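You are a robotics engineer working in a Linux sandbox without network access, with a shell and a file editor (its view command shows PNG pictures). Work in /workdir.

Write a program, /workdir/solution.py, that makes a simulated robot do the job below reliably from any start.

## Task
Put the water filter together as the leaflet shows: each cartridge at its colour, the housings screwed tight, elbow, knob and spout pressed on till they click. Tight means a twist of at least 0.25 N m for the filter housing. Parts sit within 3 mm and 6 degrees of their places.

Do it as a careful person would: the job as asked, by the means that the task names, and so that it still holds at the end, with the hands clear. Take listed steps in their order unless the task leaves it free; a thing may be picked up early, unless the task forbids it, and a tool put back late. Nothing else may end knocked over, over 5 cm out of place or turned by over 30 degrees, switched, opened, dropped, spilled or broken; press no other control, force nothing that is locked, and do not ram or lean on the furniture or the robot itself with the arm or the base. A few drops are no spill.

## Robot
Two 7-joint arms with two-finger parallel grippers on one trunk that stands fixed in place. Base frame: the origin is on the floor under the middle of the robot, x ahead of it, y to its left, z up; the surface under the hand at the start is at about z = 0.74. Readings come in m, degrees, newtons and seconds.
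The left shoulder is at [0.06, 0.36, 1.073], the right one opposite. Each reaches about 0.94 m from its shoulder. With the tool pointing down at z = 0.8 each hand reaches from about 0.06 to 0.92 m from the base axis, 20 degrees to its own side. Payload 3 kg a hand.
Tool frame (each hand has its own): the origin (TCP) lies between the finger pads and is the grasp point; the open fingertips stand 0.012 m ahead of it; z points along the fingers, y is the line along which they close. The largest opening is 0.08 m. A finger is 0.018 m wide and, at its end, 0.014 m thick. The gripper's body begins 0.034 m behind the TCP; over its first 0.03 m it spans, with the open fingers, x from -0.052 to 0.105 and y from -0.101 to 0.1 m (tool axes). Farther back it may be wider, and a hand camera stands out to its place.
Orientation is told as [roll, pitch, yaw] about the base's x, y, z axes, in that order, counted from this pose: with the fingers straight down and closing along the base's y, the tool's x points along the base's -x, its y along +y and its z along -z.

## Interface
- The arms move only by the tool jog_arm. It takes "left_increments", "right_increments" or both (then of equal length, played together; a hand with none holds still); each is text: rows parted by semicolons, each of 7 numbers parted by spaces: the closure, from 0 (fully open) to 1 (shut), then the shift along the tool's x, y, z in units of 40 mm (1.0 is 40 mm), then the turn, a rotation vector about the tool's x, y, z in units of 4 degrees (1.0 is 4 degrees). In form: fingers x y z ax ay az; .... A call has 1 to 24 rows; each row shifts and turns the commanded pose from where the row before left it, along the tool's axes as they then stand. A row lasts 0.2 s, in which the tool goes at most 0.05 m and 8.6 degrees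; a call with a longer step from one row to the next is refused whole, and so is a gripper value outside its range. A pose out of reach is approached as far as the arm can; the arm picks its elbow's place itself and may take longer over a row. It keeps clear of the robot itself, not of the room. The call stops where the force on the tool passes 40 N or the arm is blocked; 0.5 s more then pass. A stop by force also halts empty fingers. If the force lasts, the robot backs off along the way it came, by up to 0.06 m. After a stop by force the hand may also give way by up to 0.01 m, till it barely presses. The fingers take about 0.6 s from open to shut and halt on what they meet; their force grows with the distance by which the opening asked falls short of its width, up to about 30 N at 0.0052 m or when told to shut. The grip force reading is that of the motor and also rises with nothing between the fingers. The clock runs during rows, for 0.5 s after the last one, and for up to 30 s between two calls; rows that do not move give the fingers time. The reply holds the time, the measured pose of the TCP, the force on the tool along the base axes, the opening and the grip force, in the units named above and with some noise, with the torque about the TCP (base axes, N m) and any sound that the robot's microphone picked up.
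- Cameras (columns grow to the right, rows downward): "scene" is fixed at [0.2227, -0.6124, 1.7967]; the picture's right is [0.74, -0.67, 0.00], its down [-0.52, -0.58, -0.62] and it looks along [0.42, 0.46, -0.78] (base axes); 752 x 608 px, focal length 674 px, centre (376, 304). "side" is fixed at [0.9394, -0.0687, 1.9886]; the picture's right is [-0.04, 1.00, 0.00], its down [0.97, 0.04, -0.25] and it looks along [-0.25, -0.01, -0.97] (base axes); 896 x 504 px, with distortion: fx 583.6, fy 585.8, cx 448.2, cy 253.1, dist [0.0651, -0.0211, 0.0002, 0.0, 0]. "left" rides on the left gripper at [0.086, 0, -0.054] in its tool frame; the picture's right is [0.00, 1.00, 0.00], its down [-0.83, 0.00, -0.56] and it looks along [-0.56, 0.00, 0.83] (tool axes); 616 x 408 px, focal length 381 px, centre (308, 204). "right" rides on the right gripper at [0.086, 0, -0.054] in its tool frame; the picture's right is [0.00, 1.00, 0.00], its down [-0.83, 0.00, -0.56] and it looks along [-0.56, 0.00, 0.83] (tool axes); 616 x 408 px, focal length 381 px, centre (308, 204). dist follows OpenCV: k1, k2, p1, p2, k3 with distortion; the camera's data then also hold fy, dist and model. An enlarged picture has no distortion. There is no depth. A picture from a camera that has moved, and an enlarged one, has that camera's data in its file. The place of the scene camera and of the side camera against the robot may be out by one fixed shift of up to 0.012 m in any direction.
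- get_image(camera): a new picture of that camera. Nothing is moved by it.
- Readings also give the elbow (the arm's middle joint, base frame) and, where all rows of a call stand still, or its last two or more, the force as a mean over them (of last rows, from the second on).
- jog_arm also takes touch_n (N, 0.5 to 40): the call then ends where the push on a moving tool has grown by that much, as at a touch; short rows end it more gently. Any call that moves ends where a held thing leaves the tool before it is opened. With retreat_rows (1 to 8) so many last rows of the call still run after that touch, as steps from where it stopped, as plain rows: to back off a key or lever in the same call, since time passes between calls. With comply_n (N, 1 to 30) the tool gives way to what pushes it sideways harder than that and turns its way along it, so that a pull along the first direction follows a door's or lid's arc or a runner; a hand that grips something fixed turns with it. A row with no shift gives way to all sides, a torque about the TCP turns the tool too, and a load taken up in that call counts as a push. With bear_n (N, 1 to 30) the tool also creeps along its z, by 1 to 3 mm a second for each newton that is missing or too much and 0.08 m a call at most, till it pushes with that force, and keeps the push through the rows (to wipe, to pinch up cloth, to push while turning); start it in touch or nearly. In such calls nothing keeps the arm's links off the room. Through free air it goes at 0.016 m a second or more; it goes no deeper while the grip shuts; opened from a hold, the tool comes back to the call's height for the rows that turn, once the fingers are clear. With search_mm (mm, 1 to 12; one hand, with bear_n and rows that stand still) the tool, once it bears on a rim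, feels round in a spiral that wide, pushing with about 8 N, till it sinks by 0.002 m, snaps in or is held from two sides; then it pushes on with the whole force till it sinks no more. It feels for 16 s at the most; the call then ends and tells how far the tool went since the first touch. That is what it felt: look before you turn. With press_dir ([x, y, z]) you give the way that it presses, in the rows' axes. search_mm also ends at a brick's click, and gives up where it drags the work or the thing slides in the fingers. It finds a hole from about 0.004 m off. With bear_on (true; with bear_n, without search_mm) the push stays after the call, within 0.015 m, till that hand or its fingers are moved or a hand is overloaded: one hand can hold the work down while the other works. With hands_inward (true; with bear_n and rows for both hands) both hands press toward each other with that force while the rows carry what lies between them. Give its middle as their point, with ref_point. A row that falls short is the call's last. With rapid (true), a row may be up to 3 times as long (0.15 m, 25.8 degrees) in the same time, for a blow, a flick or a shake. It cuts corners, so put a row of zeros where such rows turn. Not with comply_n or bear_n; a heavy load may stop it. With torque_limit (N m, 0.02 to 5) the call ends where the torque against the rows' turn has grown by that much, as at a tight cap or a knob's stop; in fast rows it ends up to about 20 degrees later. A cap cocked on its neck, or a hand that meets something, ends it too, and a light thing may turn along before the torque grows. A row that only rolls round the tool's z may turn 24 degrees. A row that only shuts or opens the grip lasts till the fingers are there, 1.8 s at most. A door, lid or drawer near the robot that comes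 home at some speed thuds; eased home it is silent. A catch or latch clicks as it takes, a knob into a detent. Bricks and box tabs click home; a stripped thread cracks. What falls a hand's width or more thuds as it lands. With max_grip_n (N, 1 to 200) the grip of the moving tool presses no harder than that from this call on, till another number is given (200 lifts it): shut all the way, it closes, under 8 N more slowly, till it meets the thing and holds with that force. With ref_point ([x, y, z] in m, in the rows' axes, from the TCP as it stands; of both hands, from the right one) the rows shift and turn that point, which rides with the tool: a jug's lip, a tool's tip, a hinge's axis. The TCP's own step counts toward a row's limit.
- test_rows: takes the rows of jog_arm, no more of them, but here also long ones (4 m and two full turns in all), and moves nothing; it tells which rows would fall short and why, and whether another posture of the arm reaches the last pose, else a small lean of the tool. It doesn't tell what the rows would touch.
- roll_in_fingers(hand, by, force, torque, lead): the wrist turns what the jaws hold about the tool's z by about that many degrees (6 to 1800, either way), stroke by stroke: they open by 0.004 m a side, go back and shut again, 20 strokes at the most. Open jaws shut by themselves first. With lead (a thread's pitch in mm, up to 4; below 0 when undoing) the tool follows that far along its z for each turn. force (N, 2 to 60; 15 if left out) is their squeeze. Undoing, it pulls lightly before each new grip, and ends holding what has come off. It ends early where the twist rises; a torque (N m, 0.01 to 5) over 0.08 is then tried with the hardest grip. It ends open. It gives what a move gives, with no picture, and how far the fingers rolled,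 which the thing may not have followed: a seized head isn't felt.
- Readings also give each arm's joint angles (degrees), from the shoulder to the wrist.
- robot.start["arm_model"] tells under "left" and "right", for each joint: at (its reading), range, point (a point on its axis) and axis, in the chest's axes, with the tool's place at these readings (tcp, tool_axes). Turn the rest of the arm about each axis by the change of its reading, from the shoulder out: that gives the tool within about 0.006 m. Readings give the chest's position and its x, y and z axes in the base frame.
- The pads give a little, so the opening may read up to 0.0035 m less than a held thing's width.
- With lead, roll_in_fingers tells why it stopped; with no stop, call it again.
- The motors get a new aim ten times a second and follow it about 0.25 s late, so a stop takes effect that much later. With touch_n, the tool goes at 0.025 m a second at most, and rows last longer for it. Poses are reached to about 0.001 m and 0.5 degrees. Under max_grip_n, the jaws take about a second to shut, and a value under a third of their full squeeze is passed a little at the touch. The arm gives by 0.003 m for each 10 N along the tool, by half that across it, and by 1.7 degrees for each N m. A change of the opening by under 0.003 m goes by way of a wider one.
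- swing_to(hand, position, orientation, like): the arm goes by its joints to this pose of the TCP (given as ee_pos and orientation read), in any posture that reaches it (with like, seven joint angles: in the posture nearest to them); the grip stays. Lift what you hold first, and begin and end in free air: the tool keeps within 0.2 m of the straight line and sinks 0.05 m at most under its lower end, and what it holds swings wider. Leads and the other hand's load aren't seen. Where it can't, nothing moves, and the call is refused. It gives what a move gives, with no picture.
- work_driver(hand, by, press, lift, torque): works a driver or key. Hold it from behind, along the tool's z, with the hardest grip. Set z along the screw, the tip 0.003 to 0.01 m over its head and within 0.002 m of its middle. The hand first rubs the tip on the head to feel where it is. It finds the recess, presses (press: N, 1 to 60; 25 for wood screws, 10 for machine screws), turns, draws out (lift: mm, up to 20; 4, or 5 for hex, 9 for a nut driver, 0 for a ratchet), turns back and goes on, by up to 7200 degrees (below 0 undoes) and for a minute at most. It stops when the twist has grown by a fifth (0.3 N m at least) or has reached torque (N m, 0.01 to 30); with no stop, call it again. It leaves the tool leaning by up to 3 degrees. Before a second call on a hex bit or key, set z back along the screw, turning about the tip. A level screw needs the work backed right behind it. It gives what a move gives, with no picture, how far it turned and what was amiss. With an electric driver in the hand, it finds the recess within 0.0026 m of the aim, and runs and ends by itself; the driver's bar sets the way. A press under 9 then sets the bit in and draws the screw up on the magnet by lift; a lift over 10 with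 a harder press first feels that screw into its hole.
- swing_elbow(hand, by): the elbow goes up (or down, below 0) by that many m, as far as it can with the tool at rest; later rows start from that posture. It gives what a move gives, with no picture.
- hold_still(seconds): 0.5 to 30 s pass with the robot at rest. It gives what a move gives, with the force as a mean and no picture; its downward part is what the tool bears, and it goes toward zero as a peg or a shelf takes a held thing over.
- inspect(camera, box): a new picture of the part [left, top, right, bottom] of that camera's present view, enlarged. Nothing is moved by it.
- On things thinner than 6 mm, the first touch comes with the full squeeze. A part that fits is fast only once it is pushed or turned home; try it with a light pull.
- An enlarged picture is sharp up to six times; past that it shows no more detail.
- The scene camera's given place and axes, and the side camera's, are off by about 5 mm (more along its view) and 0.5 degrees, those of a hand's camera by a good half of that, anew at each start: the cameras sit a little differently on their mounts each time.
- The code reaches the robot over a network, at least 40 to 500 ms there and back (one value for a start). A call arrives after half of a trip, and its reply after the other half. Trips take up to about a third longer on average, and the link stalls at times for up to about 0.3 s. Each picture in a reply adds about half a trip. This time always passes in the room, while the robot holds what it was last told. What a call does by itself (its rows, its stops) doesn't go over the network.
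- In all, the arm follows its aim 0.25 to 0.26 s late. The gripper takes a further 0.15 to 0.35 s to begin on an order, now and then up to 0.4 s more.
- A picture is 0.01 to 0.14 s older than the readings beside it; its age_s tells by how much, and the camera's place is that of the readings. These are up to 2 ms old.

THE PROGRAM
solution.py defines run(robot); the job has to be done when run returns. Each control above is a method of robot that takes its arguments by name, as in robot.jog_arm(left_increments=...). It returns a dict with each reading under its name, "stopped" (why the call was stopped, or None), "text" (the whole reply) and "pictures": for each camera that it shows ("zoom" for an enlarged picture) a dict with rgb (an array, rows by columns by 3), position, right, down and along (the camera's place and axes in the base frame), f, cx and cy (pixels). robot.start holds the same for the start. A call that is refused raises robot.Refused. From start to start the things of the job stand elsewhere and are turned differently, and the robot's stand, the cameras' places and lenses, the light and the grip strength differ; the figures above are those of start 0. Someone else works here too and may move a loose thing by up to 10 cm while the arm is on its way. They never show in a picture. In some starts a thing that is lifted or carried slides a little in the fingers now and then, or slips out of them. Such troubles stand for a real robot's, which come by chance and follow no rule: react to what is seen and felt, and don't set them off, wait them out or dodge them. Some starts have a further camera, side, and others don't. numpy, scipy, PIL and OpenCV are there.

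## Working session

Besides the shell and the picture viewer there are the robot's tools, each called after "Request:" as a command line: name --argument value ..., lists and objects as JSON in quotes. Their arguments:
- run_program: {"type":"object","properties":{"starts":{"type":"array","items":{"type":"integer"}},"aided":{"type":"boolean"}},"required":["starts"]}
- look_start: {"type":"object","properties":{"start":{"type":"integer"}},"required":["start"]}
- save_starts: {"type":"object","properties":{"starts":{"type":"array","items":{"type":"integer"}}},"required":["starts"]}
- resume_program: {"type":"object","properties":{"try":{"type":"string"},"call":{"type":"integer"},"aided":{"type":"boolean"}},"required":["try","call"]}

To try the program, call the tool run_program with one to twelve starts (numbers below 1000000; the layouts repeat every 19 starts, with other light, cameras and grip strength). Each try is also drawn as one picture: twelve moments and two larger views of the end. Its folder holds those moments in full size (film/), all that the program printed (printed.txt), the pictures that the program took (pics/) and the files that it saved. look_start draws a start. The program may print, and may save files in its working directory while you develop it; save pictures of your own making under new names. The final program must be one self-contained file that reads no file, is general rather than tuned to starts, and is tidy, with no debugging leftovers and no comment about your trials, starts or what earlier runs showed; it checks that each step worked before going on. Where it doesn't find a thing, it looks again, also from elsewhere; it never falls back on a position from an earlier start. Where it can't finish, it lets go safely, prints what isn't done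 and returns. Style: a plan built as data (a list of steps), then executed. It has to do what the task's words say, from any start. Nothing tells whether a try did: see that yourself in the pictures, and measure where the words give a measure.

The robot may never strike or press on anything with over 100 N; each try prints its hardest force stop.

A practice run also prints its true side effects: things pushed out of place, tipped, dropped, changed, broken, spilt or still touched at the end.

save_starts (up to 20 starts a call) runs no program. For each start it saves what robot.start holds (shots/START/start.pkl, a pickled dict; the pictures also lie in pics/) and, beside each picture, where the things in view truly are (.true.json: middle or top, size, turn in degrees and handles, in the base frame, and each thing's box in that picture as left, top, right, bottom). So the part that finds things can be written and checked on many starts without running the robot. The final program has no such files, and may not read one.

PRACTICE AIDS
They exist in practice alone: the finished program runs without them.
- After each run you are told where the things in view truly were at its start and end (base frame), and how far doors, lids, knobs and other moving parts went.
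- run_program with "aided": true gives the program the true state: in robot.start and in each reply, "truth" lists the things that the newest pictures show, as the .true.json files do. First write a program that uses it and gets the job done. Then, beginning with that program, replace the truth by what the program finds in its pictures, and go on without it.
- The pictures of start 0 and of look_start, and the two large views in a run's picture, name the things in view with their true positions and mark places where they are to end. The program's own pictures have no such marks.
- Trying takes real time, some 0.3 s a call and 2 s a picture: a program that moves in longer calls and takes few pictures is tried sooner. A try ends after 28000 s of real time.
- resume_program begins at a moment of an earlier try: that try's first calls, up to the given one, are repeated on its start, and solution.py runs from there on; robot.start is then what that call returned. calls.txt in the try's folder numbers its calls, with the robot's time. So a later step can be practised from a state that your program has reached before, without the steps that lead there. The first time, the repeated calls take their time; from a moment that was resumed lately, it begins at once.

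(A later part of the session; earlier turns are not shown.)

```bash
cd /workdir; ls; wc -l src/*.py dev/*.py; cat build.sh; cat src/10_geometry.py src/20_shapes.py
```

```text
build.sh
data
dev
ex.py
exlib.py
mont.py
pics
runs
shots
solution.py
src
start0
tr.py
view
   204 src/10_geometry.py
   253 src/20_shapes.py
   209 src/30_arm.py
   264 src/40_vision.py
    36 src/50_plan.py
   137 src/60_scene.py
   258 src/70_planner.py
   151 src/80_worker.py
   234 src/85_fitter.py
    92 dev/harness.py
    59 dev/lib.py
   106 dev/meas.py
     8 dev/meas2.py
    34 dev/meas3.py
    19 dev/meas4.py
    10 dev/mkdata.py
    12 dev/replay.py
    20 dev/t1.py
     9 dev/t2.py
    15 dev/t_base.py
    32 dev/t_parts.py
    17 dev/t_plan.py
    16 dev/t_scene.py
    14 dev/t_show.py
    19 dev/t_show2.py
    10 dev/t_show3.py
  2238 total
#!/bin/bash
# build.sh [RESUME] [STEPS]
cd /workdir; cat src/*.py > solution.py
if [ "$1" != final ]; then echo "RESUME=${1:-None}; STEPS=${2:-None}" >> solution.py; cat dev/harness.py >> solution.py; fi
python -c "import ast;ast.parse(open('/workdir/solution.py').read())"
"""Puts the water filter together as its leaflet shows.

Everything is found with the two hand cameras, by fitting the outlines of the parts' known shapes.
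PLAN lists the leaflet's steps.  Each step is repeated until the part is seen (and, where the task
asks for it, felt) to be home: find it, choose a hand and a grasp, carry it, fit it, check it.
A part that cannot go home in one move is first stood upright on a free spot.

Poses are 4 x 4 matrices in the robot's base frame, in metres; shapes are written in millimetres.
"""
from dataclasses import dataclass
from functools import cache, cached_property

import cv2
import numpy as np
from scipy.linalg import block_diag
from scipy.spatial.transform import Rotation

MM = 1e-3
TABLE = 0.74
X, Y, Z = np.eye(3)
POINTING_DOWN = np.diag([-1.0, 1.0, -1.0, 1.0])


class Trouble(Exception):
    """A move or a check went wrong; the step may be tried again."""


# ---------------------------------------------------------------------------------------- geometry

def norm(v):
    return np.linalg.norm(v, axis=-1)


def unit(v):
    v = np.asarray(v, float)
    return v / (norm(v)[..., None] + 1e-12)


def dot(a, b):
    return np.einsum("...i,...i->...", a, b)


def frame(position=(0, 0, 0), axes=np.eye(3)):
    position, axes = np.asarray(position, float), np.asarray(axes, float)
    pose = np.zeros(np.broadcast_shapes(position.shape[:-1], axes.shape[:-2]) + (4, 4))
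    pose[..., :3, :3], pose[..., :3, 3], pose[..., 3, 3] = axes, position, 1
    return pose


def spin(vector):
    """The turn by a rotation vector in radians."""
    vector = np.asarray(vector, float)
    axes = Rotation.from_rotvec(vector.reshape(-1, 3)).as_matrix()
    return frame(axes=axes.reshape(vector.shape + (3,)))


def turn(axis, degrees):
    return spin(np.radians(np.asarray(degrees, float))[..., None] * axis)


def turn_vector(pose):
    axes = pose[..., :3, :3]
    return Rotation.from_matrix(axes.reshape(-1, 3, 3)).as_rotvec().reshape(axes.shape[:-1])


def inverse(pose):
    axes = np.swapaxes(pose[..., :3, :3], -1, -2)
    return frame(-(axes @ pose[..., :3, 3:])[..., 0], axes)


def origin(pose):
    return pose[..., :3, 3]


def rotated(pose, vectors):
    return np.asarray(vectors, float) @ np.swapaxes(pose[..., :3, :3], -1, -2)


def placed(pose, points):
    points = np.asarray(points, float)
    return rotated(pose, points) + (origin(pose)[..., None, :] if points.ndim > 1 else origin(pose))


def moved(pose, by):
    return frame(by) @ pose


def about(point, rotation):
    return frame(point) @ rotation @ frame(-np.asarray(point))


def blend(a, b, share):
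    share = np.asarray(share, float)[..., None]
    axes = (spin(share * turn_vector(b @ inverse(a))) @ a)[..., :3, :3]
    return frame(origin(a) + share * (origin(b) - origin(a)), axes)


def apart(a, b):
    """How far two poses differ, in metres and in degrees."""
    return norm(origin(a) - origin(b)), np.degrees(norm(turn_vector(a @ inverse(b))))


def angle(a, b):
    return np.degrees(np.arccos(np.clip(dot(unit(a), unit(b)), -1, 1)))


def wrapped(degrees):
    return (degrees + 180) % 360 - 180


def heading(pose):
    return np.degrees(np.arctan2(pose[..., 1, 0] - pose[..., 0, 1], pose[..., 0, 0] + pose[..., 1, 1]))


def tilt(pose):
    return angle(pose[..., :3, 2], Z)


def grid(*ranges):
    return np.stack(np.meshgrid(*ranges, indexing="ij"), -1).reshape(-1, len(ranges))


class Solids:
    """Rods (end, end, radius) and boxes (pose, half sizes)."""

    def __init__(self, rods=(), boxes=()):
        self.rods, self.boxes = list(rods), list(boxes)

    def __add__(self, other):
        return Solids(self.rods + other.rods, self.boxes + other.boxes)

    def at(self, pose):
        return Solids([(placed(pose, a), placed(pose, b), r) for a, b, r in self.rods],
                      [(pose @ box, half) for box, half in self.boxes])

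    def distance(self, points, horizon=0.1):
        """Signed distance from each point to the nearest solid, up to the horizon."""
        flat = np.ascontiguousarray(points.reshape(-1, 3).T, np.float32)
        nearest = np.full(flat.shape[1], horizon, np.float32)
        if not flat.size:
            return nearest.reshape(points.shape[:-1])
        low, high = flat.min(1) - horizon, flat.max(1) + horizon
        for a, b, radius in self.rods:
            if (np.minimum(a, b) - radius > high).any() or (np.maximum(a, b) + radius < low).any():
                continue
            offset = flat - np.float32((a + b) / 2)[:, None]
            along = np.float32(unit(b - a)) @ offset
            side = np.sqrt(np.maximum(np.einsum("ij,ij->j", offset, offset) - along ** 2, 0)) - np.float32(radius)
            end = np.abs(along) - np.float32(norm(b - a) / 2)
            outside = np.sqrt(np.maximum(side, 0) ** 2 + np.maximum(end, 0) ** 2)
            np.minimum(nearest, outside + np.minimum(np.maximum(side, end), 0), out=nearest)
        for box, half in self.boxes:
            span = np.abs(box[:3, :3]) @ half
            if (origin(box) - span > high).any() or (origin(box) + span < low).any():
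                continue
            over = np.abs(np.float32(box[:3, :3].T) @ (flat - np.float32(origin(box))[:, None]))
            over -= np.float32(half)[:, None]
            inside = np.minimum(over.max(0), 0)
            np.maximum(over, 0, out=over)
            np.minimum(nearest, np.sqrt(np.einsum("ij,ij->j", over, over)) + inside, out=nearest)
        return nearest.reshape(points.shape[:-1])

    @cached_property
    def bounds(self):
        """A ball around each rod: centres and radii."""
        ends = np.array([rod[:2] for rod in self.rods]).reshape(-1, 2, 3)
        return ends.mean(1), np.hypot(norm(ends[:, 1] - ends[:, 0]) / 2, [rod[2] for rod in self.rods])

    def hide(self, points, eye, grow=-0.4 * MM):
        """Which of the points lie behind a solid, seen from the eye."""
        rays, hidden = eye - points, np.zeros(len(points), bool)
        centres, radii = self.bounds
        sights = unit(rays)
        offsets = eye - centres
        misses = dot(offsets, offsets) - (np.maximum(sights @ offsets.T, 0) ** 2).max(0, initial=0)
        for index in np.flatnonzero(misses < radii ** 2):
            a, b, radius = self.rods[index]
            axis, offset = unit(b - a), points - a
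            height, rise = offset @ axis, rays @ axis + 1e-12
            across = dot(rays, rays) - rise ** 2 + 1e-12
            mixed = dot(offset, rays) - height * rise
            root = mixed ** 2 - across * (dot(offset, offset) - height ** 2 - (radius + grow) ** 2)
            width = np.sqrt(np.maximum(root, 0))
            ends = (-grow - height) / rise, (norm(b - a) + grow - height) / rise
            enter = np.maximum((-mixed - width) / across, np.minimum(*ends))
            leave = np.minimum((-mixed + width) / across, np.maximum(*ends))
            hidden |= (root > 0) & (np.maximum(enter, 0) < np.minimum(leave, 1))
        for box, half in self.boxes:
            offset, step = (points - origin(box)) @ box[:3, :3], rays @ box[:3, :3] + 1e-12
            faces = (-half - grow - offset) / step, (half + grow - offset) / step
            enter, leave = np.minimum(*faces).max(-1), np.maximum(*faces).min(-1)
            hidden |= np.maximum(enter, 0) < np.minimum(leave, 1)
        return hidden


def block(xs, ys, zs, pose=np.eye(4)):
    """A box between the given bounds in millimetres."""
    bounds = np.array([xs, ys, zs], float) * MM
    return pose @ frame(bounds.mean(1)), np.abs(bounds[:, 1] - bounds[:, 0]) / 2


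def upright_rod(x, y, bottom, top, radius):
    return np.array([x, y, bottom]) * MM, np.array([x, y, top]) * MM, radius * MM



# ------------------------------------------------------------------------------------------ shapes

LEANS = np.array([-90, -75, -60, -45, -30, -20, -10, 0, 10, 20, 30, 45, 60, 75, 90])
AZIMUTHS = np.arange(0, 360, 10)


@dataclass(frozen=True)
class Pinch:
    """Where the pads meet a part (mm): height on its axis, width, how near the fingertips, how far aside."""
    height: float
    width: float
    depth: float
    cost: float = 0
    aside: float = 0
    azimuths: tuple = tuple(AZIMUTHS)

    def grasps(self):
        """The tool's poses in the part's frame, for every lean and azimuth."""
        leaning = frame([0, self.aside * MM, self.height * MM]) @ turn(Y, -LEANS) @ POINTING_DOWN
        return turn(Z, AZIMUTHS) @ (leaning @ frame([0, 0, -self.depth * MM]))[:, None]


class Shape:
    """A rigid thing: its sampled edges, coloured spots and solids, how it may rest and be pinched.

    Twins are turns that leave it looking nearly the same.
    """

    def __init__(self, name, spacing=3.5):
        self.name, self.spacing = name, spacing
        self.edges = np.zeros((0, 7))
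        self.spots, self.colours = np.zeros((0, 3)), []
        self.solids, self.opaque = Solids(), Solids()
        self.rests = []
        self.twins = [np.eye(4)]
        self.pinches = []

    def add_edges(self, points, tangents, radius=0):
        rows = np.column_stack([points * MM, unit(tangents + 0 * points), np.full(len(points), radius * MM)])
        self.edges = np.vstack([self.edges, rows])

    def line(self, a, b, radius=0, density=1):
        a, b = np.array([a, b], float)
        count = max(round(density * norm(b - a) / self.spacing), 2)
        self.add_edges(a + (b - a) * (np.arange(count)[:, None] + 0.5) / count, b - a, radius)

    def polygon(self, *corners):
        for a, b in zip(corners, corners[1:] + corners[:1]):
            self.line(a, b)

    def circle(self, centre, radius, axis=Z):
        count = int(np.clip(2 * np.pi * radius / self.spacing, 12, 36))
        spokes = rotated(turn(axis, np.arange(count) * 360 / count), Y)
        self.add_edges(centre + radius * spokes, np.cross(axis, spokes))

    def tube(self, a, b, radius, clear=False):
        for side in radius, -radius:
            self.line(a, b, side, density=0.4 if clear else 1)
        for solids in [self.solids] + [self.opaque] * (not clear):
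            solids.rods.append((np.array(a) * MM, np.array(b) * MM, radius * MM))

    def drum(self, bottom, top, radius, x=0, y=0):
        self.tube((x, y, bottom), (x, y, top), radius)
        self.circle((x, y, bottom), radius)
        self.circle((x, y, top), radius)

    def paint(self, colour, *points):
        self.spots = np.vstack([self.spots, np.array(points) * MM])
        self.colours += [colour] * len(points)

    def may_rest(self, headings=(0,), lean=0, roll=0, floor=4):
        attitude = turn(Y, lean) @ turn(Z, roll)
        lowest = min([min(a[2], b[2]) - r * norm(unit(b - a)[:2]) for a, b, r in self.solids.at(attitude).rods
                      if not self.solids.boxes], default=0)
        middle = rotated(attitude, self.middle)
        attitude = moved(attitude, [-middle[0], -middle[1], TABLE + floor * MM - lowest])
        self.rests.append(turn(Z, headings) @ attitude)

    @cached_property
    def middle(self):
        return (self.edges[:, :3].min(0) + self.edges[:, :3].max(0)) / 2

    @cached_property
    def skin(self):
        """A cloud of points on the surface."""
        points = np.vstack([self.outline(np.eye(4), 10 * side)[0] for side in (X, Y)])
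        return np.pad(points[np.unique(np.round(points / 0.007), axis=0, return_index=True)[1]], [(0, 0), (0, 1)])

    @property
    def upside_down(self):
        return about(self.middle, turn(X, 180))

    def outline(self, pose, eye):
        """Points and tangents of the edges and silhouettes, as seen from the eye."""
        points, tangents = placed(pose, self.edges[:, :3]), rotated(pose, self.edges[:, 3:6])
        radii = self.edges[:, 6:]
        sight = eye - points
        sight -= tangents * dot(sight, tangents)[:, None]
        sine = np.minimum(np.abs(radii) / (norm(sight)[:, None] + 1e-9), 1)
        sight = unit(sight)
        points = points + radii * np.sqrt(1 - sine ** 2) * np.cross(tangents, sight) + np.abs(radii) * sine * sight
        return points, tangents


def all_round(step):
    return np.arange(0, 360, step)


BOARD, PEDESTAL, DECK = 8, 18, 34
NECKS = {"white": (28, 85), "black": (28, 0), "blue": (28, -85)}
PORT, STEM, POST = (-40, 100), (-40, 0), (-40, -100)


def base_shape():
    shape = Shape("base")
    shape.solids.boxes.append(block((-67.5, 67.5), (-135, 135), (0, DECK)))
    for colour, (x, y) in NECKS.items():
        shape.polygon((-15.5, y - 15, DECK), (-4.5, y - 15, DECK), (-4.5, y + 15, DECK), (-15.5, y + 15, DECK))
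        shape.paint(colour, (-10, y - 8, DECK), (-10, y + 8, DECK))
        shape.tube((x, y, DECK), (x, y, 53), 22.75)
        for height, radius in (53, 22.45), (53, 19.15), (52, 4.5):
            shape.circle((x, y, height), radius)
    shape.drum(DECK, 49, 11, *PORT)
    shape.circle((*PORT, 49), 7.4)
    shape.drum(DECK, 37.5, 9, *STEM)
    for place, bottom, top, radius in (STEM, 37.5, 54, 4), (POST, DECK, 56, 6):
        shape.tube((*place, bottom), (*place, top), radius)
        shape.circle((*place, top - 0.5), radius - 0.5)
    shape.may_rest(np.arange(-30, 31, 3), floor=0)
    return shape


def board_shape(*fixtures):
    shape = Shape("board", spacing=12)
    shape.solids = Solids([upright_rod(x, y, BOARD, top, radius) for x, y, top, radius in fixtures],
                          [block((-150, 150), (-122.5, 122.5), (0, BOARD))])
    shape.polygon(*[(150 * x, 122.5 * y, BOARD) for x, y in ((-1, -1), (1, -1), (1, 1), (-1, 1))])
    shape.paint("wood", *grid([-135, 0, 135], [-110, 0, 110], [BOARD]))
    shape.may_rest(np.arange(-30, 31, 2), floor=0)
    return shape


def leaflet_shape():
    """The leaflet on its stand, from the middle of its lower edge; the wall is right behind it."""
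    shape = Shape("leaflet", spacing=12)
    shape.solids.boxes += [block((0, 300), (-211, 211), (-5, 0), turn(Y, -60.3)),
                           block((150, 190), (-211, 211), (0, 262))]
    shape.solids.rods.append((np.array([3, -208, 4]) * MM, np.array([3, 208, 4]) * MM, 8 * MM))
    shape.polygon((0, -210, 3), (148, -210, 262), (148, 210, 262), (0, 210, 3))
    shape.paint("white", *grid([12], [-195, 0, 195], [24]))
    return shape


def ring_shape():
    shape = Shape("ring")
    shape.drum(0, 4.7, 28)
    shape.circle((0, 0, 4.7), 23.4)
    shape.paint("red", *rotated(turn(Z, all_round(45)), [25.7, 0, 3]))
    for floor in 4, PEDESTAL, DECK:
        shape.may_rest(floor=floor)
    shape.pinches = [Pinch(2.4, 56, 7), Pinch(2.4, 56, 10.7, cost=0.8)]
    return shape


def cartridge_shape(colour):
    shape = Shape(f"{colour} cartridge")
    shape.drum(0, 7, 17.8)
    shape.tube((0, 0, 7), (0, 0, 88), 17.15)
    shape.drum(88, 95, 17.8)
    shape.circle((0, 0, 0), 6.3)
    shape.circle((0, 0, 95), 6.3)
    shape.paint(colour, *grid([-8, 8], [-8, 8], [9, 47, 86]))
    shape.may_rest()
    shape.may_rest(np.arange(0, 180, 9), lean=90)
    shape.may_rest(all_round(12), lean=60)
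    shape.pinches = [Pinch(77, 34.5, 2), Pinch(55, 34.5, 3, cost=0.5)]
    return shape


def housing_shape():
    shape = Shape("housing")
    shape.drum(0, 16, 28)
    shape.tube((0, 0, 16), (0, 0, 88), 27.3, clear=True)
    shape.drum(88, 107.5, 27.7)
    shape.circle((0, 0, 0), 23)
    shape.circle((0, 0, 16), 23)
    shape.paint("white", *grid([-14, 14], [-14, 14], [98]), (0, 0, 104), *rotated(turn(Z, all_round(90)), [25, 0, 8]))
    shape.may_rest()
    shape.may_rest(all_round(9), lean=90, floor=2)
    shape.twins.append(shape.upside_down)
    shape.pinches = [Pinch(98, 55.4, 2), Pinch(72, 54.6, 3, cost=0.5)]
    return shape


def strainer_shape():
    shape = Shape("strainer", spacing=2.5)
    shape.drum(0, 28, 6.5)
    shape.paint("brass", (0, 0, 6), (0, 0, 13), (0, 0, 20), (0, 0, 26))
    shape.may_rest()
    shape.may_rest(np.arange(0, 180, 20), lean=90)
    shape.pinches = [Pinch(23, 13, 7)]
    return shape


def elbow_shape():
    shape = Shape("elbow", spacing=3)
    shape.drum(0, 40.5, 15)
    for solids in shape.solids, shape.opaque:
        solids.rods.append(upright_rod(0, 0, 40.5, 43, 12.5))
    shape.tube((14, 0, 35.5), (27, 0, 35.5), 7)
    shape.tube((27, 0, 35.5), (31, 0, 35.5), 7.5)
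    shape.circle((27, 0, 35.5), 7.5, X)
    shape.circle((31, 0, 35.5), 7.5, X)
    shape.paint("white", (0, 0, 12), (0, 0, 25), (0, 0, 38), (18, 0, 35.5))
    shape.paint("blue", (29.5, -3, 35.5), (29.5, 3, 35.5))
    shape.may_rest(all_round(15))
    for roll in -70, 70, 180:
        shape.may_rest(all_round(15), lean=90, roll=roll, floor=0)
    shape.twins = list(turn(Z, all_round(30)))
    shape.pinches = [Pinch(28, 30, 3), Pinch(14, 30, 5, cost=0.4),
                     Pinch(35.5, 46, 4, cost=0.6, aside=8, azimuths=(270,)),
                     Pinch(35.5, 46, 4, cost=0.6, aside=-8, azimuths=(90,))]
    return shape


def knob_shape():
    shape = Shape("knob", spacing=3)
    shape.drum(0, 23.5, 14.8)
    shape.paint("black", *grid([-7, 7], [-7, 7], [7, 18]))
    shape.may_rest()
    shape.may_rest(all_round(45), lean=30, floor=0)
    shape.may_rest(np.arange(0, 180, 30), lean=90)
    shape.pinches = [Pinch(15, 30, 4)]
    return shape


def spout_shape():
    shape = Shape("spout", spacing=4)
    shape.drum(0, 30, 13)
    bend = [(23 - 23 * np.cos(a), 0, 118 + 23 * np.sin(a)) for a in np.radians([0, 30, 60, 90])]
    path = [(0, 0, 34), *bend, *[(57 - x, 0, z) for x, _, z in bend[::-1]], (57, 0, 107)]
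    for a, b in zip(path, path[1:]):
        shape.tube(a, b, 4.85)
    shape.circle(path[-1], 4.85)
    shape.paint("shiny", (0, 0, 8), (0, 0, 22), (0, 0, 55), (0, 0, 85), *path[1::2])
    shape.may_rest(all_round(12), floor=8)
    for roll in -90, 90:
        shape.may_rest(all_round(6), lean=92, roll=roll)
    shape.pinches = [Pinch(18, 26, 4, cost=0.3), Pinch(55, 9.7, 8), Pinch(85, 9.7, 8, cost=0.3),
                     Pinch(119, 9.7, 6, cost=0.8, azimuths=(0, 180))]
    return shape
```

```bash
cd /workdir; cat src/30_arm.py src/40_vision.py
```

```text
# -------------------------------------------------------------------------------------------- arms

FULL_OPENING = 0.08
FINGERTIP = 0.012
CAMERA_MOUNT = frame([0.086, 0, -0.054], np.array([[0, 1, 0], [-0.8272, 0, -0.5619], [-0.5619, 0, 0.8272]]).T)


def balls(radius, xs, ys, zs):
    centres = grid(xs, ys, zs)
    return np.column_stack([centres, np.full(len(centres), radius)]) * MM


FINGER = np.vstack([balls(3, [-6, 0, 6], [3, 11], [9]), balls(5, [-4.5, 4.5], [5, 9.5], [2.5, -5]),
                    balls(8, [-3, 3], [14], [-14]), balls(8, [-3, 3], [18], [-24])])
PALM = np.vstack([balls(17, [-3, 3], np.linspace(-85, 85, 13), [-51]),
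                  balls(30, [0], np.linspace(-78, 78, 7), [-82]),
                  balls(32, [0], [-80, -45, 45, 75], [-118]),
                  balls(8, [-46, -34], [-10, 0, 10], [-46]), balls(9, [-45], [-9, 9], [-58, -70, -80]),
                  balls(20, [93], [0], [-64]), balls(11, [72], [0], [-76]), balls(11, [55], [0], [-86]),
                  balls(12, [40], [0], [-94]), balls(52, [0], [0], [-140, -175]), balls(62, [0], [0], [-225])])


def finger_balls(opening):
    one = FINGER + [0, opening / 2, 0, 0]
    return np.vstack([one, one * [1, -1, 1, 1]])


def gaps(solids, poses, cloud):
    """The least gap between the solids and a cloud of balls, for each of the cloud's poses."""
    return (solids.distance(placed(poses, cloud[:, :3])) - cloud[:, 3]).min(-1)


def lean_and_roll(tool):
    """Splits the tool's attitude into a roll about the vertical (degrees) and a lean after it."""
    attitude = tool @ POINTING_DOWN
    roll = heading(attitude)
    return turn_vector(attitude @ turn(Z, -roll)), roll


class Linkage:
    """Forward and inverse kinematics of one arm."""

    def __init__(self, model, chest):
        self.known = np.radians(model["at"])
        self.limits = np.radians(model["range"])
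        self.points, self.axes = np.array(model["point"]) + chest, unit(model["axis"])
        self.tool = frame(np.array(model["tcp"]) + chest, unit(model["tool_axes"]).T)
        self.shoulder = self.points[0]
        self.cross = np.array([np.cross(np.eye(3), axis) for axis in self.axes])
        self.limits += np.radians([[8, -8], [5, -5], [8, -8], [38, -8], [8, -8], [8, -8], [10, -10]])

    def forward(self, joints):
        """The tool's pose and the joints' points and axes."""
        change = (joints - self.known)[..., None, None]
        turns = np.eye(3) + np.sin(change) * self.cross + (1 - np.cos(change)) * (self.cross @ self.cross)
        links = frame(self.points - (turns @ self.points[..., None])[..., 0], turns)
        pose, points, axes = frame(np.zeros(joints.shape[:-1] + (3,))), [], []
        for i in range(7):
            pose = pose @ links[..., i, :, :]
            points.append(placed(pose, self.points[i]))
            axes.append(rotated(pose, self.axes[i]))
        return pose @ self.tool, np.stack(points, -2), np.stack(axes, -2)

    def natural(self, tools):
        """A plain, elbow-up posture near each pose."""
        wrist = placed(tools, [0, 0, -0.2]) - self.shoulder
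        bearing = np.degrees(np.arctan2(wrist[:, 1], wrist[:, 0]))
        joints = np.tile([0.0, 15, 0, 110, 0, 55, 0], (len(tools), 1))
        joints[:, 0] = bearing * self.axes[0, 2]
        last = (lean_and_roll(tools)[1] - bearing) * np.sign(self.axes[6] @ self.tool[:3, 2] * -1)
        middle = np.degrees(self.limits[6].mean())
        joints[:, 6] = middle + wrapped(last - middle)
        return np.radians(joints)

    def solve(self, tools, joints=None, rounds=30):
        """Joint angles for each pose, and which poses they reach."""
        joints = self.natural(tools) if joints is None else joints.copy()
        for i in range(rounds + 1):
            pose, points, axes = self.forward(joints)
            error = np.hstack([origin(tools) - origin(pose), 0.3 * turn_vector(tools @ inverse(pose))])
            if i == rounds:
                return joints, norm(error) < 0.7 * MM
            jacobian = np.concatenate([np.cross(axes, origin(pose)[:, None] - points), 0.3 * axes], -1)
            jacobian *= np.where((joints <= self.limits[:, 0]) | (joints >= self.limits[:, 1]), 0.3, 1)[..., None]
            relax = -joints * [0, 0, 0.2, 0, 0, 0, 0] * (i < rounds - 12)
            error -= (relax[:, None] @ jacobian)[:, 0]
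            normal = np.swapaxes(jacobian, 1, 2) @ jacobian + 3e-4 * np.eye(6)
            step = (jacobian @ np.linalg.solve(normal, error[..., None]))[..., 0] + relax
            step /= np.maximum(np.abs(step).max(1, keepdims=True) / 0.35, 1)
            joints = np.clip(joints + step, *self.limits.T)

    def forearm_gap(self, joints, solids):
        points = self.forward(joints)[1]
        shares = np.array([0, 0.2, 0.4, 0.7])[:, None]
        centres = points[:, None, 5] * (1 - shares) + points[:, None, 3] * shares
        return (solids.distance(centres, 0.2) - [0.085, 0.09, 0.08, 0.07]).min(1)

    def strain(self, joints):
        """Grows for postures near a limit, a stretched elbow or a straight wrist."""
        degrees = np.degrees(joints)
        room = np.degrees(np.minimum(joints - self.limits[:, 0], self.limits[:, 1] - joints))
        return ((np.clip(1 - room / 18, 0, 1) ** 2).sum(1) + np.clip(1 - degrees[:, 5] / 25, 0, 1.5)
                + (degrees[:, 4] / 70) ** 2 + (degrees[:, 2] / 60) ** 2)


class Arm:
    """One arm: its readings, its commanded pose, what it holds, and the calls that move it."""

    def __init__(self, robot, name, readings):
        self.robot, self.name, self.readings = robot, name, readings
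        self.linkage = Linkage(robot.start["arm_model"][name], np.array(robot.start["chest position"]))
        self.side = np.sign(self.linkage.shoulder[1])
        self.home = frame(self.linkage.shoulder + [0.29, 0.04 * self.side, 0.05]) @ POINTING_DOWN
        self.aim, self.closure = self.tool, 0.0
        self.mount, self.lens = CAMERA_MOUNT, np.eye(4)
        self.load, self.hold = None, np.eye(4)

    def read(self, what):
        return np.array(self.readings[f"{self.name}_{what}"], float)

    @property
    def tool(self):
        axes = Rotation.from_euler("xyz", self.read("orientation"), degrees=True).as_matrix()
        return frame(self.read("ee_pos"), axes) @ POINTING_DOWN

    @property
    def opening(self):
        return float(self.read("grip_width"))

    @property
    def joints(self):
        return np.radians(self.read("joint angles"))

    def cloud(self):
        """Balls that fill the hand and its load, in the tool's frame."""
        hand = np.vstack([PALM, finger_balls(max(self.opening, (1 - self.closure) * FULL_OPENING))])
        if not self.load:
            return hand
        return np.vstack([hand, np.pad(placed(self.hold, self.load.shape.skin[:, :3]), [(0, 0), (0, 1)])])

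    def rows(self, poses):
        """The jog rows, as text, that lead from the commanded pose through the poses."""
        steps = inverse(np.array([self.aim, *poses[:-1]])) @ np.array(poses)
        numbers = np.column_stack([np.full(len(steps), self.closure),
                                   origin(steps) / 0.04, np.degrees(turn_vector(steps)) / 4])
        return {f"{self.name}_increments": "; ".join(" ".join(f"{v:.5f}" for v in row) for row in numbers)}

    def play(self, poses, rest=0, **options):
        """Goes through the poses, one a row, and rests for some rows.  Returns why it stopped short, if it did."""
        poses = list(poses) + [poses[-1]] * rest
        for first in range(0, len(poses), 24):
            batch = poses[first:first + 24]
            reply = self.robot.jog_arm(**self.rows(batch), **options)
            self.readings.update(reply)
            shift, swivel = apart(self.tool, batch[-1])
            astray = shift > 0.012 or swivel > 6
            self.aim = self.tool if reply["stopped"] or astray or "bear_n" in options else batch[-1]
            if reply["stopped"] or astray and "bear_n" not in options:
                return reply["stopped"] or "fell short"
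        return None

    def line(self, poses, stride=0.047, twist=8.2):
        """The way from the commanded pose through the poses, cut into rows."""
        way = [self.aim]
        for pose in np.reshape(poses, (-1, 4, 4)):
            shift, swivel = apart(way[-1], pose)
            count = int(np.ceil(max(shift / stride, swivel / twist, 1)))
            way += list(blend(way[-1], pose, np.arange(1, count + 1) / count))
        return way[1:]

    def go(self, poses, stride=0.047, rest=0, **options):
        return self.play(self.line(poses, stride), rest, **options)

    def settle(self, goal, point, tolerance=0.3 * MM):
        """Corrects the commanded pose till a point that rides with the tool lies under or over its goal."""
        for _ in range(4):
            now = placed(self.tool, point)
            error, swivel = placed(goal, point) - now, turn_vector(goal @ inverse(self.tool))
            if norm(error * [1, 1, 0.3]) < tolerance and np.degrees(norm(swivel)) < 0.5:
                break
            self.go(moved(about(now, spin(0.8 * swivel)) @ self.aim, 0.8 * error), rest=1)

    def grip(self, opening, **options):
        self.closure = float(np.clip(1 - opening / FULL_OPENING, 0, 1))
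        return self.play([self.aim], **options)

    def wait(self, seconds=0.5):
        self.readings.update(self.robot.hold_still(seconds=seconds))

    def swing(self, goal, joints):
        orientation = Rotation.from_matrix((goal @ POINTING_DOWN)[:3, :3]).as_euler("xyz", degrees=True)
        self.readings.update(self.robot.swing_to(hand=self.name, position=origin(goal).tolist(),
                                                 orientation=orientation.tolist(), like=np.degrees(joints).tolist()))
        self.aim = self.tool

    def course(self, goal, joints, height):
        """Poses that rise to the height and cross to over the goal, rolling as the wrist allows."""
        start = self.aim
        swept = lean_and_roll(self.linkage.forward(np.linspace(self.joints, joints, 24))[0])[1]
        (lean, roll), (goal_lean, goal_roll) = lean_and_roll(start), lean_and_roll(goal)
        rolled = wrapped(np.diff(swept)).sum()
        rolled += wrapped(goal_roll - roll - rolled)
        a, b = origin(start).copy(), origin(goal).copy()
        a[2], b[2] = max(a[2], height), max(b[2], height)
        count = int(np.ceil(max(norm(b - a) / 0.045, np.hypot(rolled, np.degrees(norm(goal_lean - lean))) / 8, 1)))
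        share = np.arange(count + 1)[:, None] / count
        return (frame(a + share * (b - a)) @ spin(lean + share * (goal_lean - lean))
                @ turn(Z, roll + share[:, 0] * rolled) @ POINTING_DOWN)


# ------------------------------------------------------------------------------------------ vision

def ramp(value, low, high):
    return np.clip((value - low) / (high - low), 0, 1)


def likeness(colour, tone):
    """How well tones (log colour over the table's grey) match a colour, from 0 to 1."""
    red, green, blue = np.moveaxis(tone, -1, 0)
    neutral = ramp(np.abs(red - blue), 0.45, 0.2)
    return {"red": lambda: ramp(red - green, 0.45, 0.75),
            "blue": lambda: ramp(blue - red, 0.25, 0.6),
            "wood": lambda: ramp(red - blue, 0.3, 0.55),
            "brass": lambda: ramp(green - blue, 0.65, 1.0),
            "black": lambda: neutral * ramp(green, -0.3, -0.65),
            "white": lambda: neutral * ramp(green, -0.25, 0.15),
            "shiny": lambda: ramp(green, -0.8, -0.4) * (0.5 + 0.5 * neutral)}[colour]()


def camera_pose(picture):
    axes = Rotation.from_matrix(np.array([picture[key] for key in ("right", "down", "along")]).T)
    return frame(picture["position"], axes.as_matrix())


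class View:
    """One picture from a hand's camera, with the fingers that stand in it."""

    def __init__(self, picture, arm):
        self.arm, self.mount = arm, camera_pose(picture)
        self.tool = self.mount @ inverse(arm.mount)
        self.focus, self.centre = picture["f"], np.array([picture["cx"], picture["cy"]]) - 0.5
        self.rgb = cv2.GaussianBlur(np.asarray(picture["rgb"], np.float32), (0, 0), 0.7)
        self.size = np.array(self.rgb.shape[1::-1])
        pixels = self.rgb[::6, ::6].reshape(-1, 3) + 10
        self.grey = np.median(pixels[np.argsort(np.ptp(pixels, axis=1) / pixels.sum(1))[:len(pixels) // 2]], 0)
        self.free = np.ones(self.rgb.shape[:2], np.uint8)
        cloud = finger_balls(arm.opening)
        cloud = np.vstack([cloud, cloud[cloud[:, 2] < -0.02] + [0, 0, -0.01, 0.003]])
        centres, local = self.project(placed(self.tool, cloud[:, :3]))
        for centre, radius in zip(centres, (cloud[:, 3] + 1.5 * MM) * self.focus * norm(local) / local[:, 2] ** 2):
            cv2.circle(self.free, tuple(np.int32(centre).tolist()), int(radius), 0, -1)

    @property
    def camera(self):
        return self.mount @ self.arm.lens

    def project(self, points):
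        local = placed(inverse(self.camera), points)
        return local[..., :2] / np.maximum(local[..., 2:], 0.01) * self.focus + self.centre, local

    def shows(self, points, *screens):
        pixels, local = self.project(points)
        shown = (local[:, 2] > 0.03) & (pixels > 4).all(1) & (pixels < self.size - 5).all(1)
        shown[shown] = self.free[tuple(np.int32(pixels[shown]).T[::-1])] > 0
        for solids in screens:
            if shown.any():
                shown[shown] = ~solids.hide(points[shown], origin(self.camera))
        return shown

    def sample(self, pixels):
        maps = np.float32(pixels).reshape(len(pixels), -1, 2)
        return cv2.remap(self.rgb, maps, None, cv2.INTER_LINEAR, borderMode=cv2.BORDER_REPLICATE).reshape(
            pixels.shape[:-1] + (3,))

    def tone(self, rgb):
        return np.log((rgb + 10) / self.grey)

    def edges_near(self, pixels, normals, reach):
        """For each pixel, the offset along its normal to the likeliest edge, and that edge's clarity."""
        stride = max(1.0, np.median(reach) / 5)
        steps = stride * np.arange(-int(2 * reach.max() / stride) - 3, int(2 * reach.max() / stride) + 4)
        sideways = normals[:, ::-1] * [1.5, -1.5] * stride
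        line = pixels[:, None] + steps[:, None] * normals[:, None]
        left, middle, right = (self.sample(line + k * sideways[:, None]) for k in (-1, 0, 1))
        profile = (left + middle + right) / 3
        slope = norm(profile[:, 2:] - profile[:, :-2])
        strength = np.maximum(slope - 0.67 * norm(left - right)[:, 1:-1], 0) / (profile[:, 1:-1].mean(-1) + 40)
        clarity = strength ** 2 / (strength ** 2 + 0.06 ** 2)
        peaks = (slope[:, 1:-1] >= slope[:, :-2]) & (slope[:, 1:-1] > slope[:, 2:])
        merit = peaks * (clarity * strength ** 0.25)[:, 1:-1] * np.exp(-0.5 * (steps[2:-2] / reach[:, None]) ** 2)
        rows, best = np.arange(len(pixels)), merit.argmax(1) + 1
        before, at, after = (slope[rows, best + k] for k in (-1, 0, 1))
        fraction = np.clip(0.5 * (before - after) / np.minimum(before - 2 * at + after, -1e-6), -1, 1)
        return steps[best + 1] + stride * fraction, clarity[rows, best] * (merit.max(1) > 0)

    def match(self, shape, pose, reach, screens):
        """Pairs the shape's visible outline with the picture's edges."""
        points, tangents = shape.outline(pose, origin(self.camera))
        shown = self.shows(points, shape.opaque.at(pose), screens)
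        if shown.sum() < 4:
            return None
        pixels, local = self.project(points[shown])
        along = unit(self.project(points[shown] + 1e-4 * tangents[shown])[0] - pixels)
        normals, grain = along[:, ::-1] * [1, -1], local[:, 2] / self.focus
        offsets, clarity = self.edges_near(pixels, normals, np.maximum(reach / grain, 0.8))
        pull = np.column_stack([normals, -dot(normals, local[:, :2]) / local[:, 2]])
        return Match(shown, points[shown], local, pull, offsets * grain, clarity, grain)


@dataclass
class Match:
    shown: np.ndarray
    points: np.ndarray
    local: np.ndarray
    pull: np.ndarray
    offsets: np.ndarray
    clarity: np.ndarray
    grain: np.ndarray


def fit(shape, pose, views, reaches, slack, screens, axes=np.eye(4), calibrate=()):
    """Moves the shape till its outline lies on the edges of the views.

    The reaches (mm) say how far edges are sought in each round.  The slack (mm, degrees; one value or
    one for each of the axes) says how far the pose may be out.  Arms in calibrate get their lens fitted too.
    """
    stiffness = block_diag(*[axes[:3, :3] / (np.ones(3) * value) ** 2 @ axes[:3, :3].T
                             for value in (np.multiply(slack[0], MM), np.radians(slack[1]))],
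                           *[np.eye(3) / (4 * MM) ** 2, np.eye(3) / np.radians(0.6) ** 2] * len(calibrate))
    start = pose
    for reach in np.array(reaches) * MM:
        pivot, rows, offsets, weights, spreads = placed(pose, shape.middle), [], [], [], []
        for view in views:
            match = view.match(shape, pose, reach, screens)
            if match:
                pull = rotated(view.camera, match.pull)
                lens = -np.hstack([match.pull, np.cross(match.local, match.pull)])
                rows.append(np.hstack([pull, np.cross(match.points - pivot, pull)]
                                      + [lens * (arm is view.arm) for arm in calibrate]))
                offsets.append(match.offsets)
                weights.append(match.clarity)
                spreads.append(np.hypot(0.35 * reach, 0.4 * match.grain))
        if not rows:
            break
        rows, offsets, weights, spreads = map(np.concatenate, (rows, offsets, weights, spreads))
        drift = np.concatenate([pivot - placed(start, shape.middle), turn_vector(pose @ inverse(start))]
                               + [np.r_[origin(arm.lens), turn_vector(arm.lens)] for arm in calibrate])
        step = np.zeros(len(drift))
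        for width in 3, 2, 1.5, 1.5:
            trust = 0.2 * weights / spreads ** 2 / (1 + ((offsets - rows @ step) / (width * spreads)) ** 2) ** 2
            step = np.linalg.solve((rows.T * trust) @ rows + stiffness, rows.T @ (trust * offsets) - stiffness @ drift)
        pose = moved(about(pivot, spin(step[3:6])) @ pose, step[:3])
        for arm, change in zip(calibrate, step[6:].reshape(-1, 6)):
            arm.lens = arm.lens @ frame(change[:3]) @ spin(change[3:])
    return pose


def support(shape, pose, views, screens, whole=True):
    """The share of the shape's outline that the views bear out; if whole, what is hidden counts against it."""
    found, sought, exposed = np.zeros((3, len(shape.edges)))
    for view in views:
        exposed += view.shows(shape.outline(pose, origin(view.camera))[0], shape.opaque.at(pose))
        match = view.match(shape, pose, 0.8 * MM, screens)
        if match:
            tolerance = np.hypot(0.5 * MM, 0.7 * match.grain)
            found[match.shown] += match.clarity * np.exp(-0.5 * (match.offsets / tolerance) ** 2)
            sought[match.shown] += 1
    if not whole:
        return found.sum() / (sought.sum() + 3)
    covered = np.minimum(sought, 2).sum() / (np.minimum(exposed, 2).sum() + 1)
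    return found.sum() / (sought.sum() + 0.1 * len(shape.edges)) * min(1.2 * covered, 1)


def colouring(shape, pose, views, screens):
    """How far the shape's visible spots have their colours; each colour counts alike."""
    points, colours = placed(pose, shape.spots), np.array(shape.colours)
    shown = np.array([view.shows(points, screens) for view in views])
    tones = np.array([view.tone(view.sample(view.project(points)[0])) for view in views])
    return np.mean([likeness(colour, tones[shown & (colours == colour)]).sum()
                    / (0.5 + (shown & (colours == colour)).sum()) for colour in set(shape.colours)])


def merit(shape, pose, views, screens):
    return support(shape, pose, views, screens) * np.sqrt(colouring(shape, pose, views, screens))


WIDE, NEAR, FINE = (7, 5, 3, 2, 1.5, 1, 1), (3, 2, 1.4, 1, 0.7, 0.5), (1.2, 0.8, 0.5, 0.4)


def ranked(shape, guesses, views, screens, slack=(8, 12), reaches=WIDE):
    """The guesses, fitted, as (merit, pose), the best first."""
    found = []
    for guess in guesses:
        useful = [view for view in views if view.shows(placed(guess, shape.edges[::4, :3])).any()]
        if useful:
            pose = fit(shape, guess, useful, reaches, slack, screens)
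            found.append((merit(shape, pose, useful, screens), pose))
    return sorted(found, key=lambda pair: -pair[0])


class Chart:
    """The views laid over each other on level planes, to scan the table for a shape."""

    CELL, LAYER, MARGIN = 4 * MM, 6 * MM, 52
    CORNER, CELLS = np.array([0.28, -0.76]), np.array([184, 390])

    def __init__(self, views):
        self.views, self.layers = views, {}

    def layer(self, level, colour=None):
        """At one height: the likeness to a colour, or else the edges as vectors of doubled angle."""
        if (level, colour) not in self.layers:
            fine = self.CORNER + (grid(*map(np.arange, 2 * self.CELLS)) - 0.5) * self.CELL / 2
            total, weights = 0, 0.15
            for view in self.views:
                plane = frame([*fine[0], TABLE + level * self.LAYER])
                local = (inverse(view.camera) @ plane)[:3, [1, 0, 3]] * [self.CELL / 2, self.CELL / 2, 1]
                warp = np.vstack([local[:2] * view.focus + view.centre[:, None] * local[2], local[2]])
                rgb, free = (cv2.warpPerspective(image, warp, tuple(2 * self.CELLS[::-1]), flags=cv2.WARP_INVERSE_MAP | 1)
                             for image in (view.rgb, view.free))
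                eye = np.float32(origin(view.camera) - origin(plane))
                xs, ys = (np.arange(n, dtype=np.float32) * np.float32(self.CELL) for n in self.CELLS)
                steepness = eye[2] ** 2 / (eye[2] ** 2 + (xs[:, None] - eye[0]) ** 2 + (ys - eye[1]) ** 2)
                weight = cv2.erode(free, np.ones((5, 5)))[::2, ::2] * steepness ** 2
                if colour:
                    value = likeness(colour, view.tone(self.halved(rgb)))[None]
                else:
                    dx, dy = (cv2.Sobel(rgb, -1, *order, scale=0.25) for order in ((0, 1), (1, 0)))
                    xx, yy, xy, light = (cv2.transform(image, np.ones((1, 3))) for image in (dx * dx, dy * dy, dx * dy, rgb))
                    scale = xx + yy + (0.1 * (light / 3 + 40)) ** 2
                    value = np.array([self.halved(cv2.GaussianBlur(part / scale, (0, 0), 0.9)) for part in (xx - yy, 2 * xy)])
                total, weights = total + weight * value, weights + weight
            self.layers[level, colour] = np.pad(np.float32(total / weights), [(0, 0)] + [(self.MARGIN,) * 2] * 2)
        return self.layers[level, colour]

    @staticmethod
    def halved(image):
        return cv2.resize(image, None, fx=0.5, fy=0.5, interpolation=cv2.INTER_AREA)

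    def under(self, point, colour=None):
        i, j = np.int32(np.round(point[:2] / self.CELL)) + self.MARGIN
        return self.layer(round((point[2] - TABLE) / self.LAYER), colour)[:, i:i + self.CELLS[0], j:j + self.CELLS[1]]

    def rating(self, shape, rest):
        """For every cell, how well the shape matches when it rests there."""
        zenith = 50 * Z
        points, tangents = shape.outline(rest, zenith)
        chosen = np.flatnonzero((np.abs(tangents[:, 2]) < 0.55) & ~shape.opaque.at(rest).hide(points, zenith))
        chosen = chosen[np.unique(np.linspace(0, len(chosen) - 1, 60).astype(int))]
        edges = np.zeros(self.CELLS, np.float32)
        for point, (x, y) in zip(points[chosen], unit(tangents[chosen, :2])):
            for part, factor in zip(self.under(point), (y * y - x * x, -2 * x * y)):
                cv2.scaleAdd(part, factor / len(chosen), edges, edges)
        colours = [self.under(point, colour)[0] for point, colour in zip(placed(rest, shape.spots), shape.colours)]
        return edges * (0.15 + np.mean(colours, 0))

    def candidates(self, shape, taken, count):
        """For each way of resting, the likeliest poses that keep out of the solids that are taken."""
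        cells = np.pad(self.CORNER + grid(*map(np.arange, self.CELLS)) * self.CELL, [(0, 0), (0, 1)])
        for rests in shape.rests:
            found, marks = [], []
            vacant = taken.distance(cells + placed(rests[0], shape.middle) + 3 * MM * Z, 0.01).reshape(self.CELLS) > 0
            for rest in rests:
                rating = self.rating(shape, rest) * vacant
                peaks = np.flatnonzero((rating == cv2.dilate(rating, np.ones((7, 7)))) & (rating > 0))
                found += [(rating.flat[k], moved(rest, cells[k])) for k in peaks[np.argsort(-rating.flat[peaks])[:count]]]
            for _, pose in sorted(found, key=lambda pair: -pair[0]):
                mark = placed(pose, shape.spots)
                if len(marks) < count and all(norm(mark - other).max() > 0.015 for other in marks) \
                        and taken.distance(mark).min() > -6 * MM:
                    marks.append(mark)
                    yield pose
```

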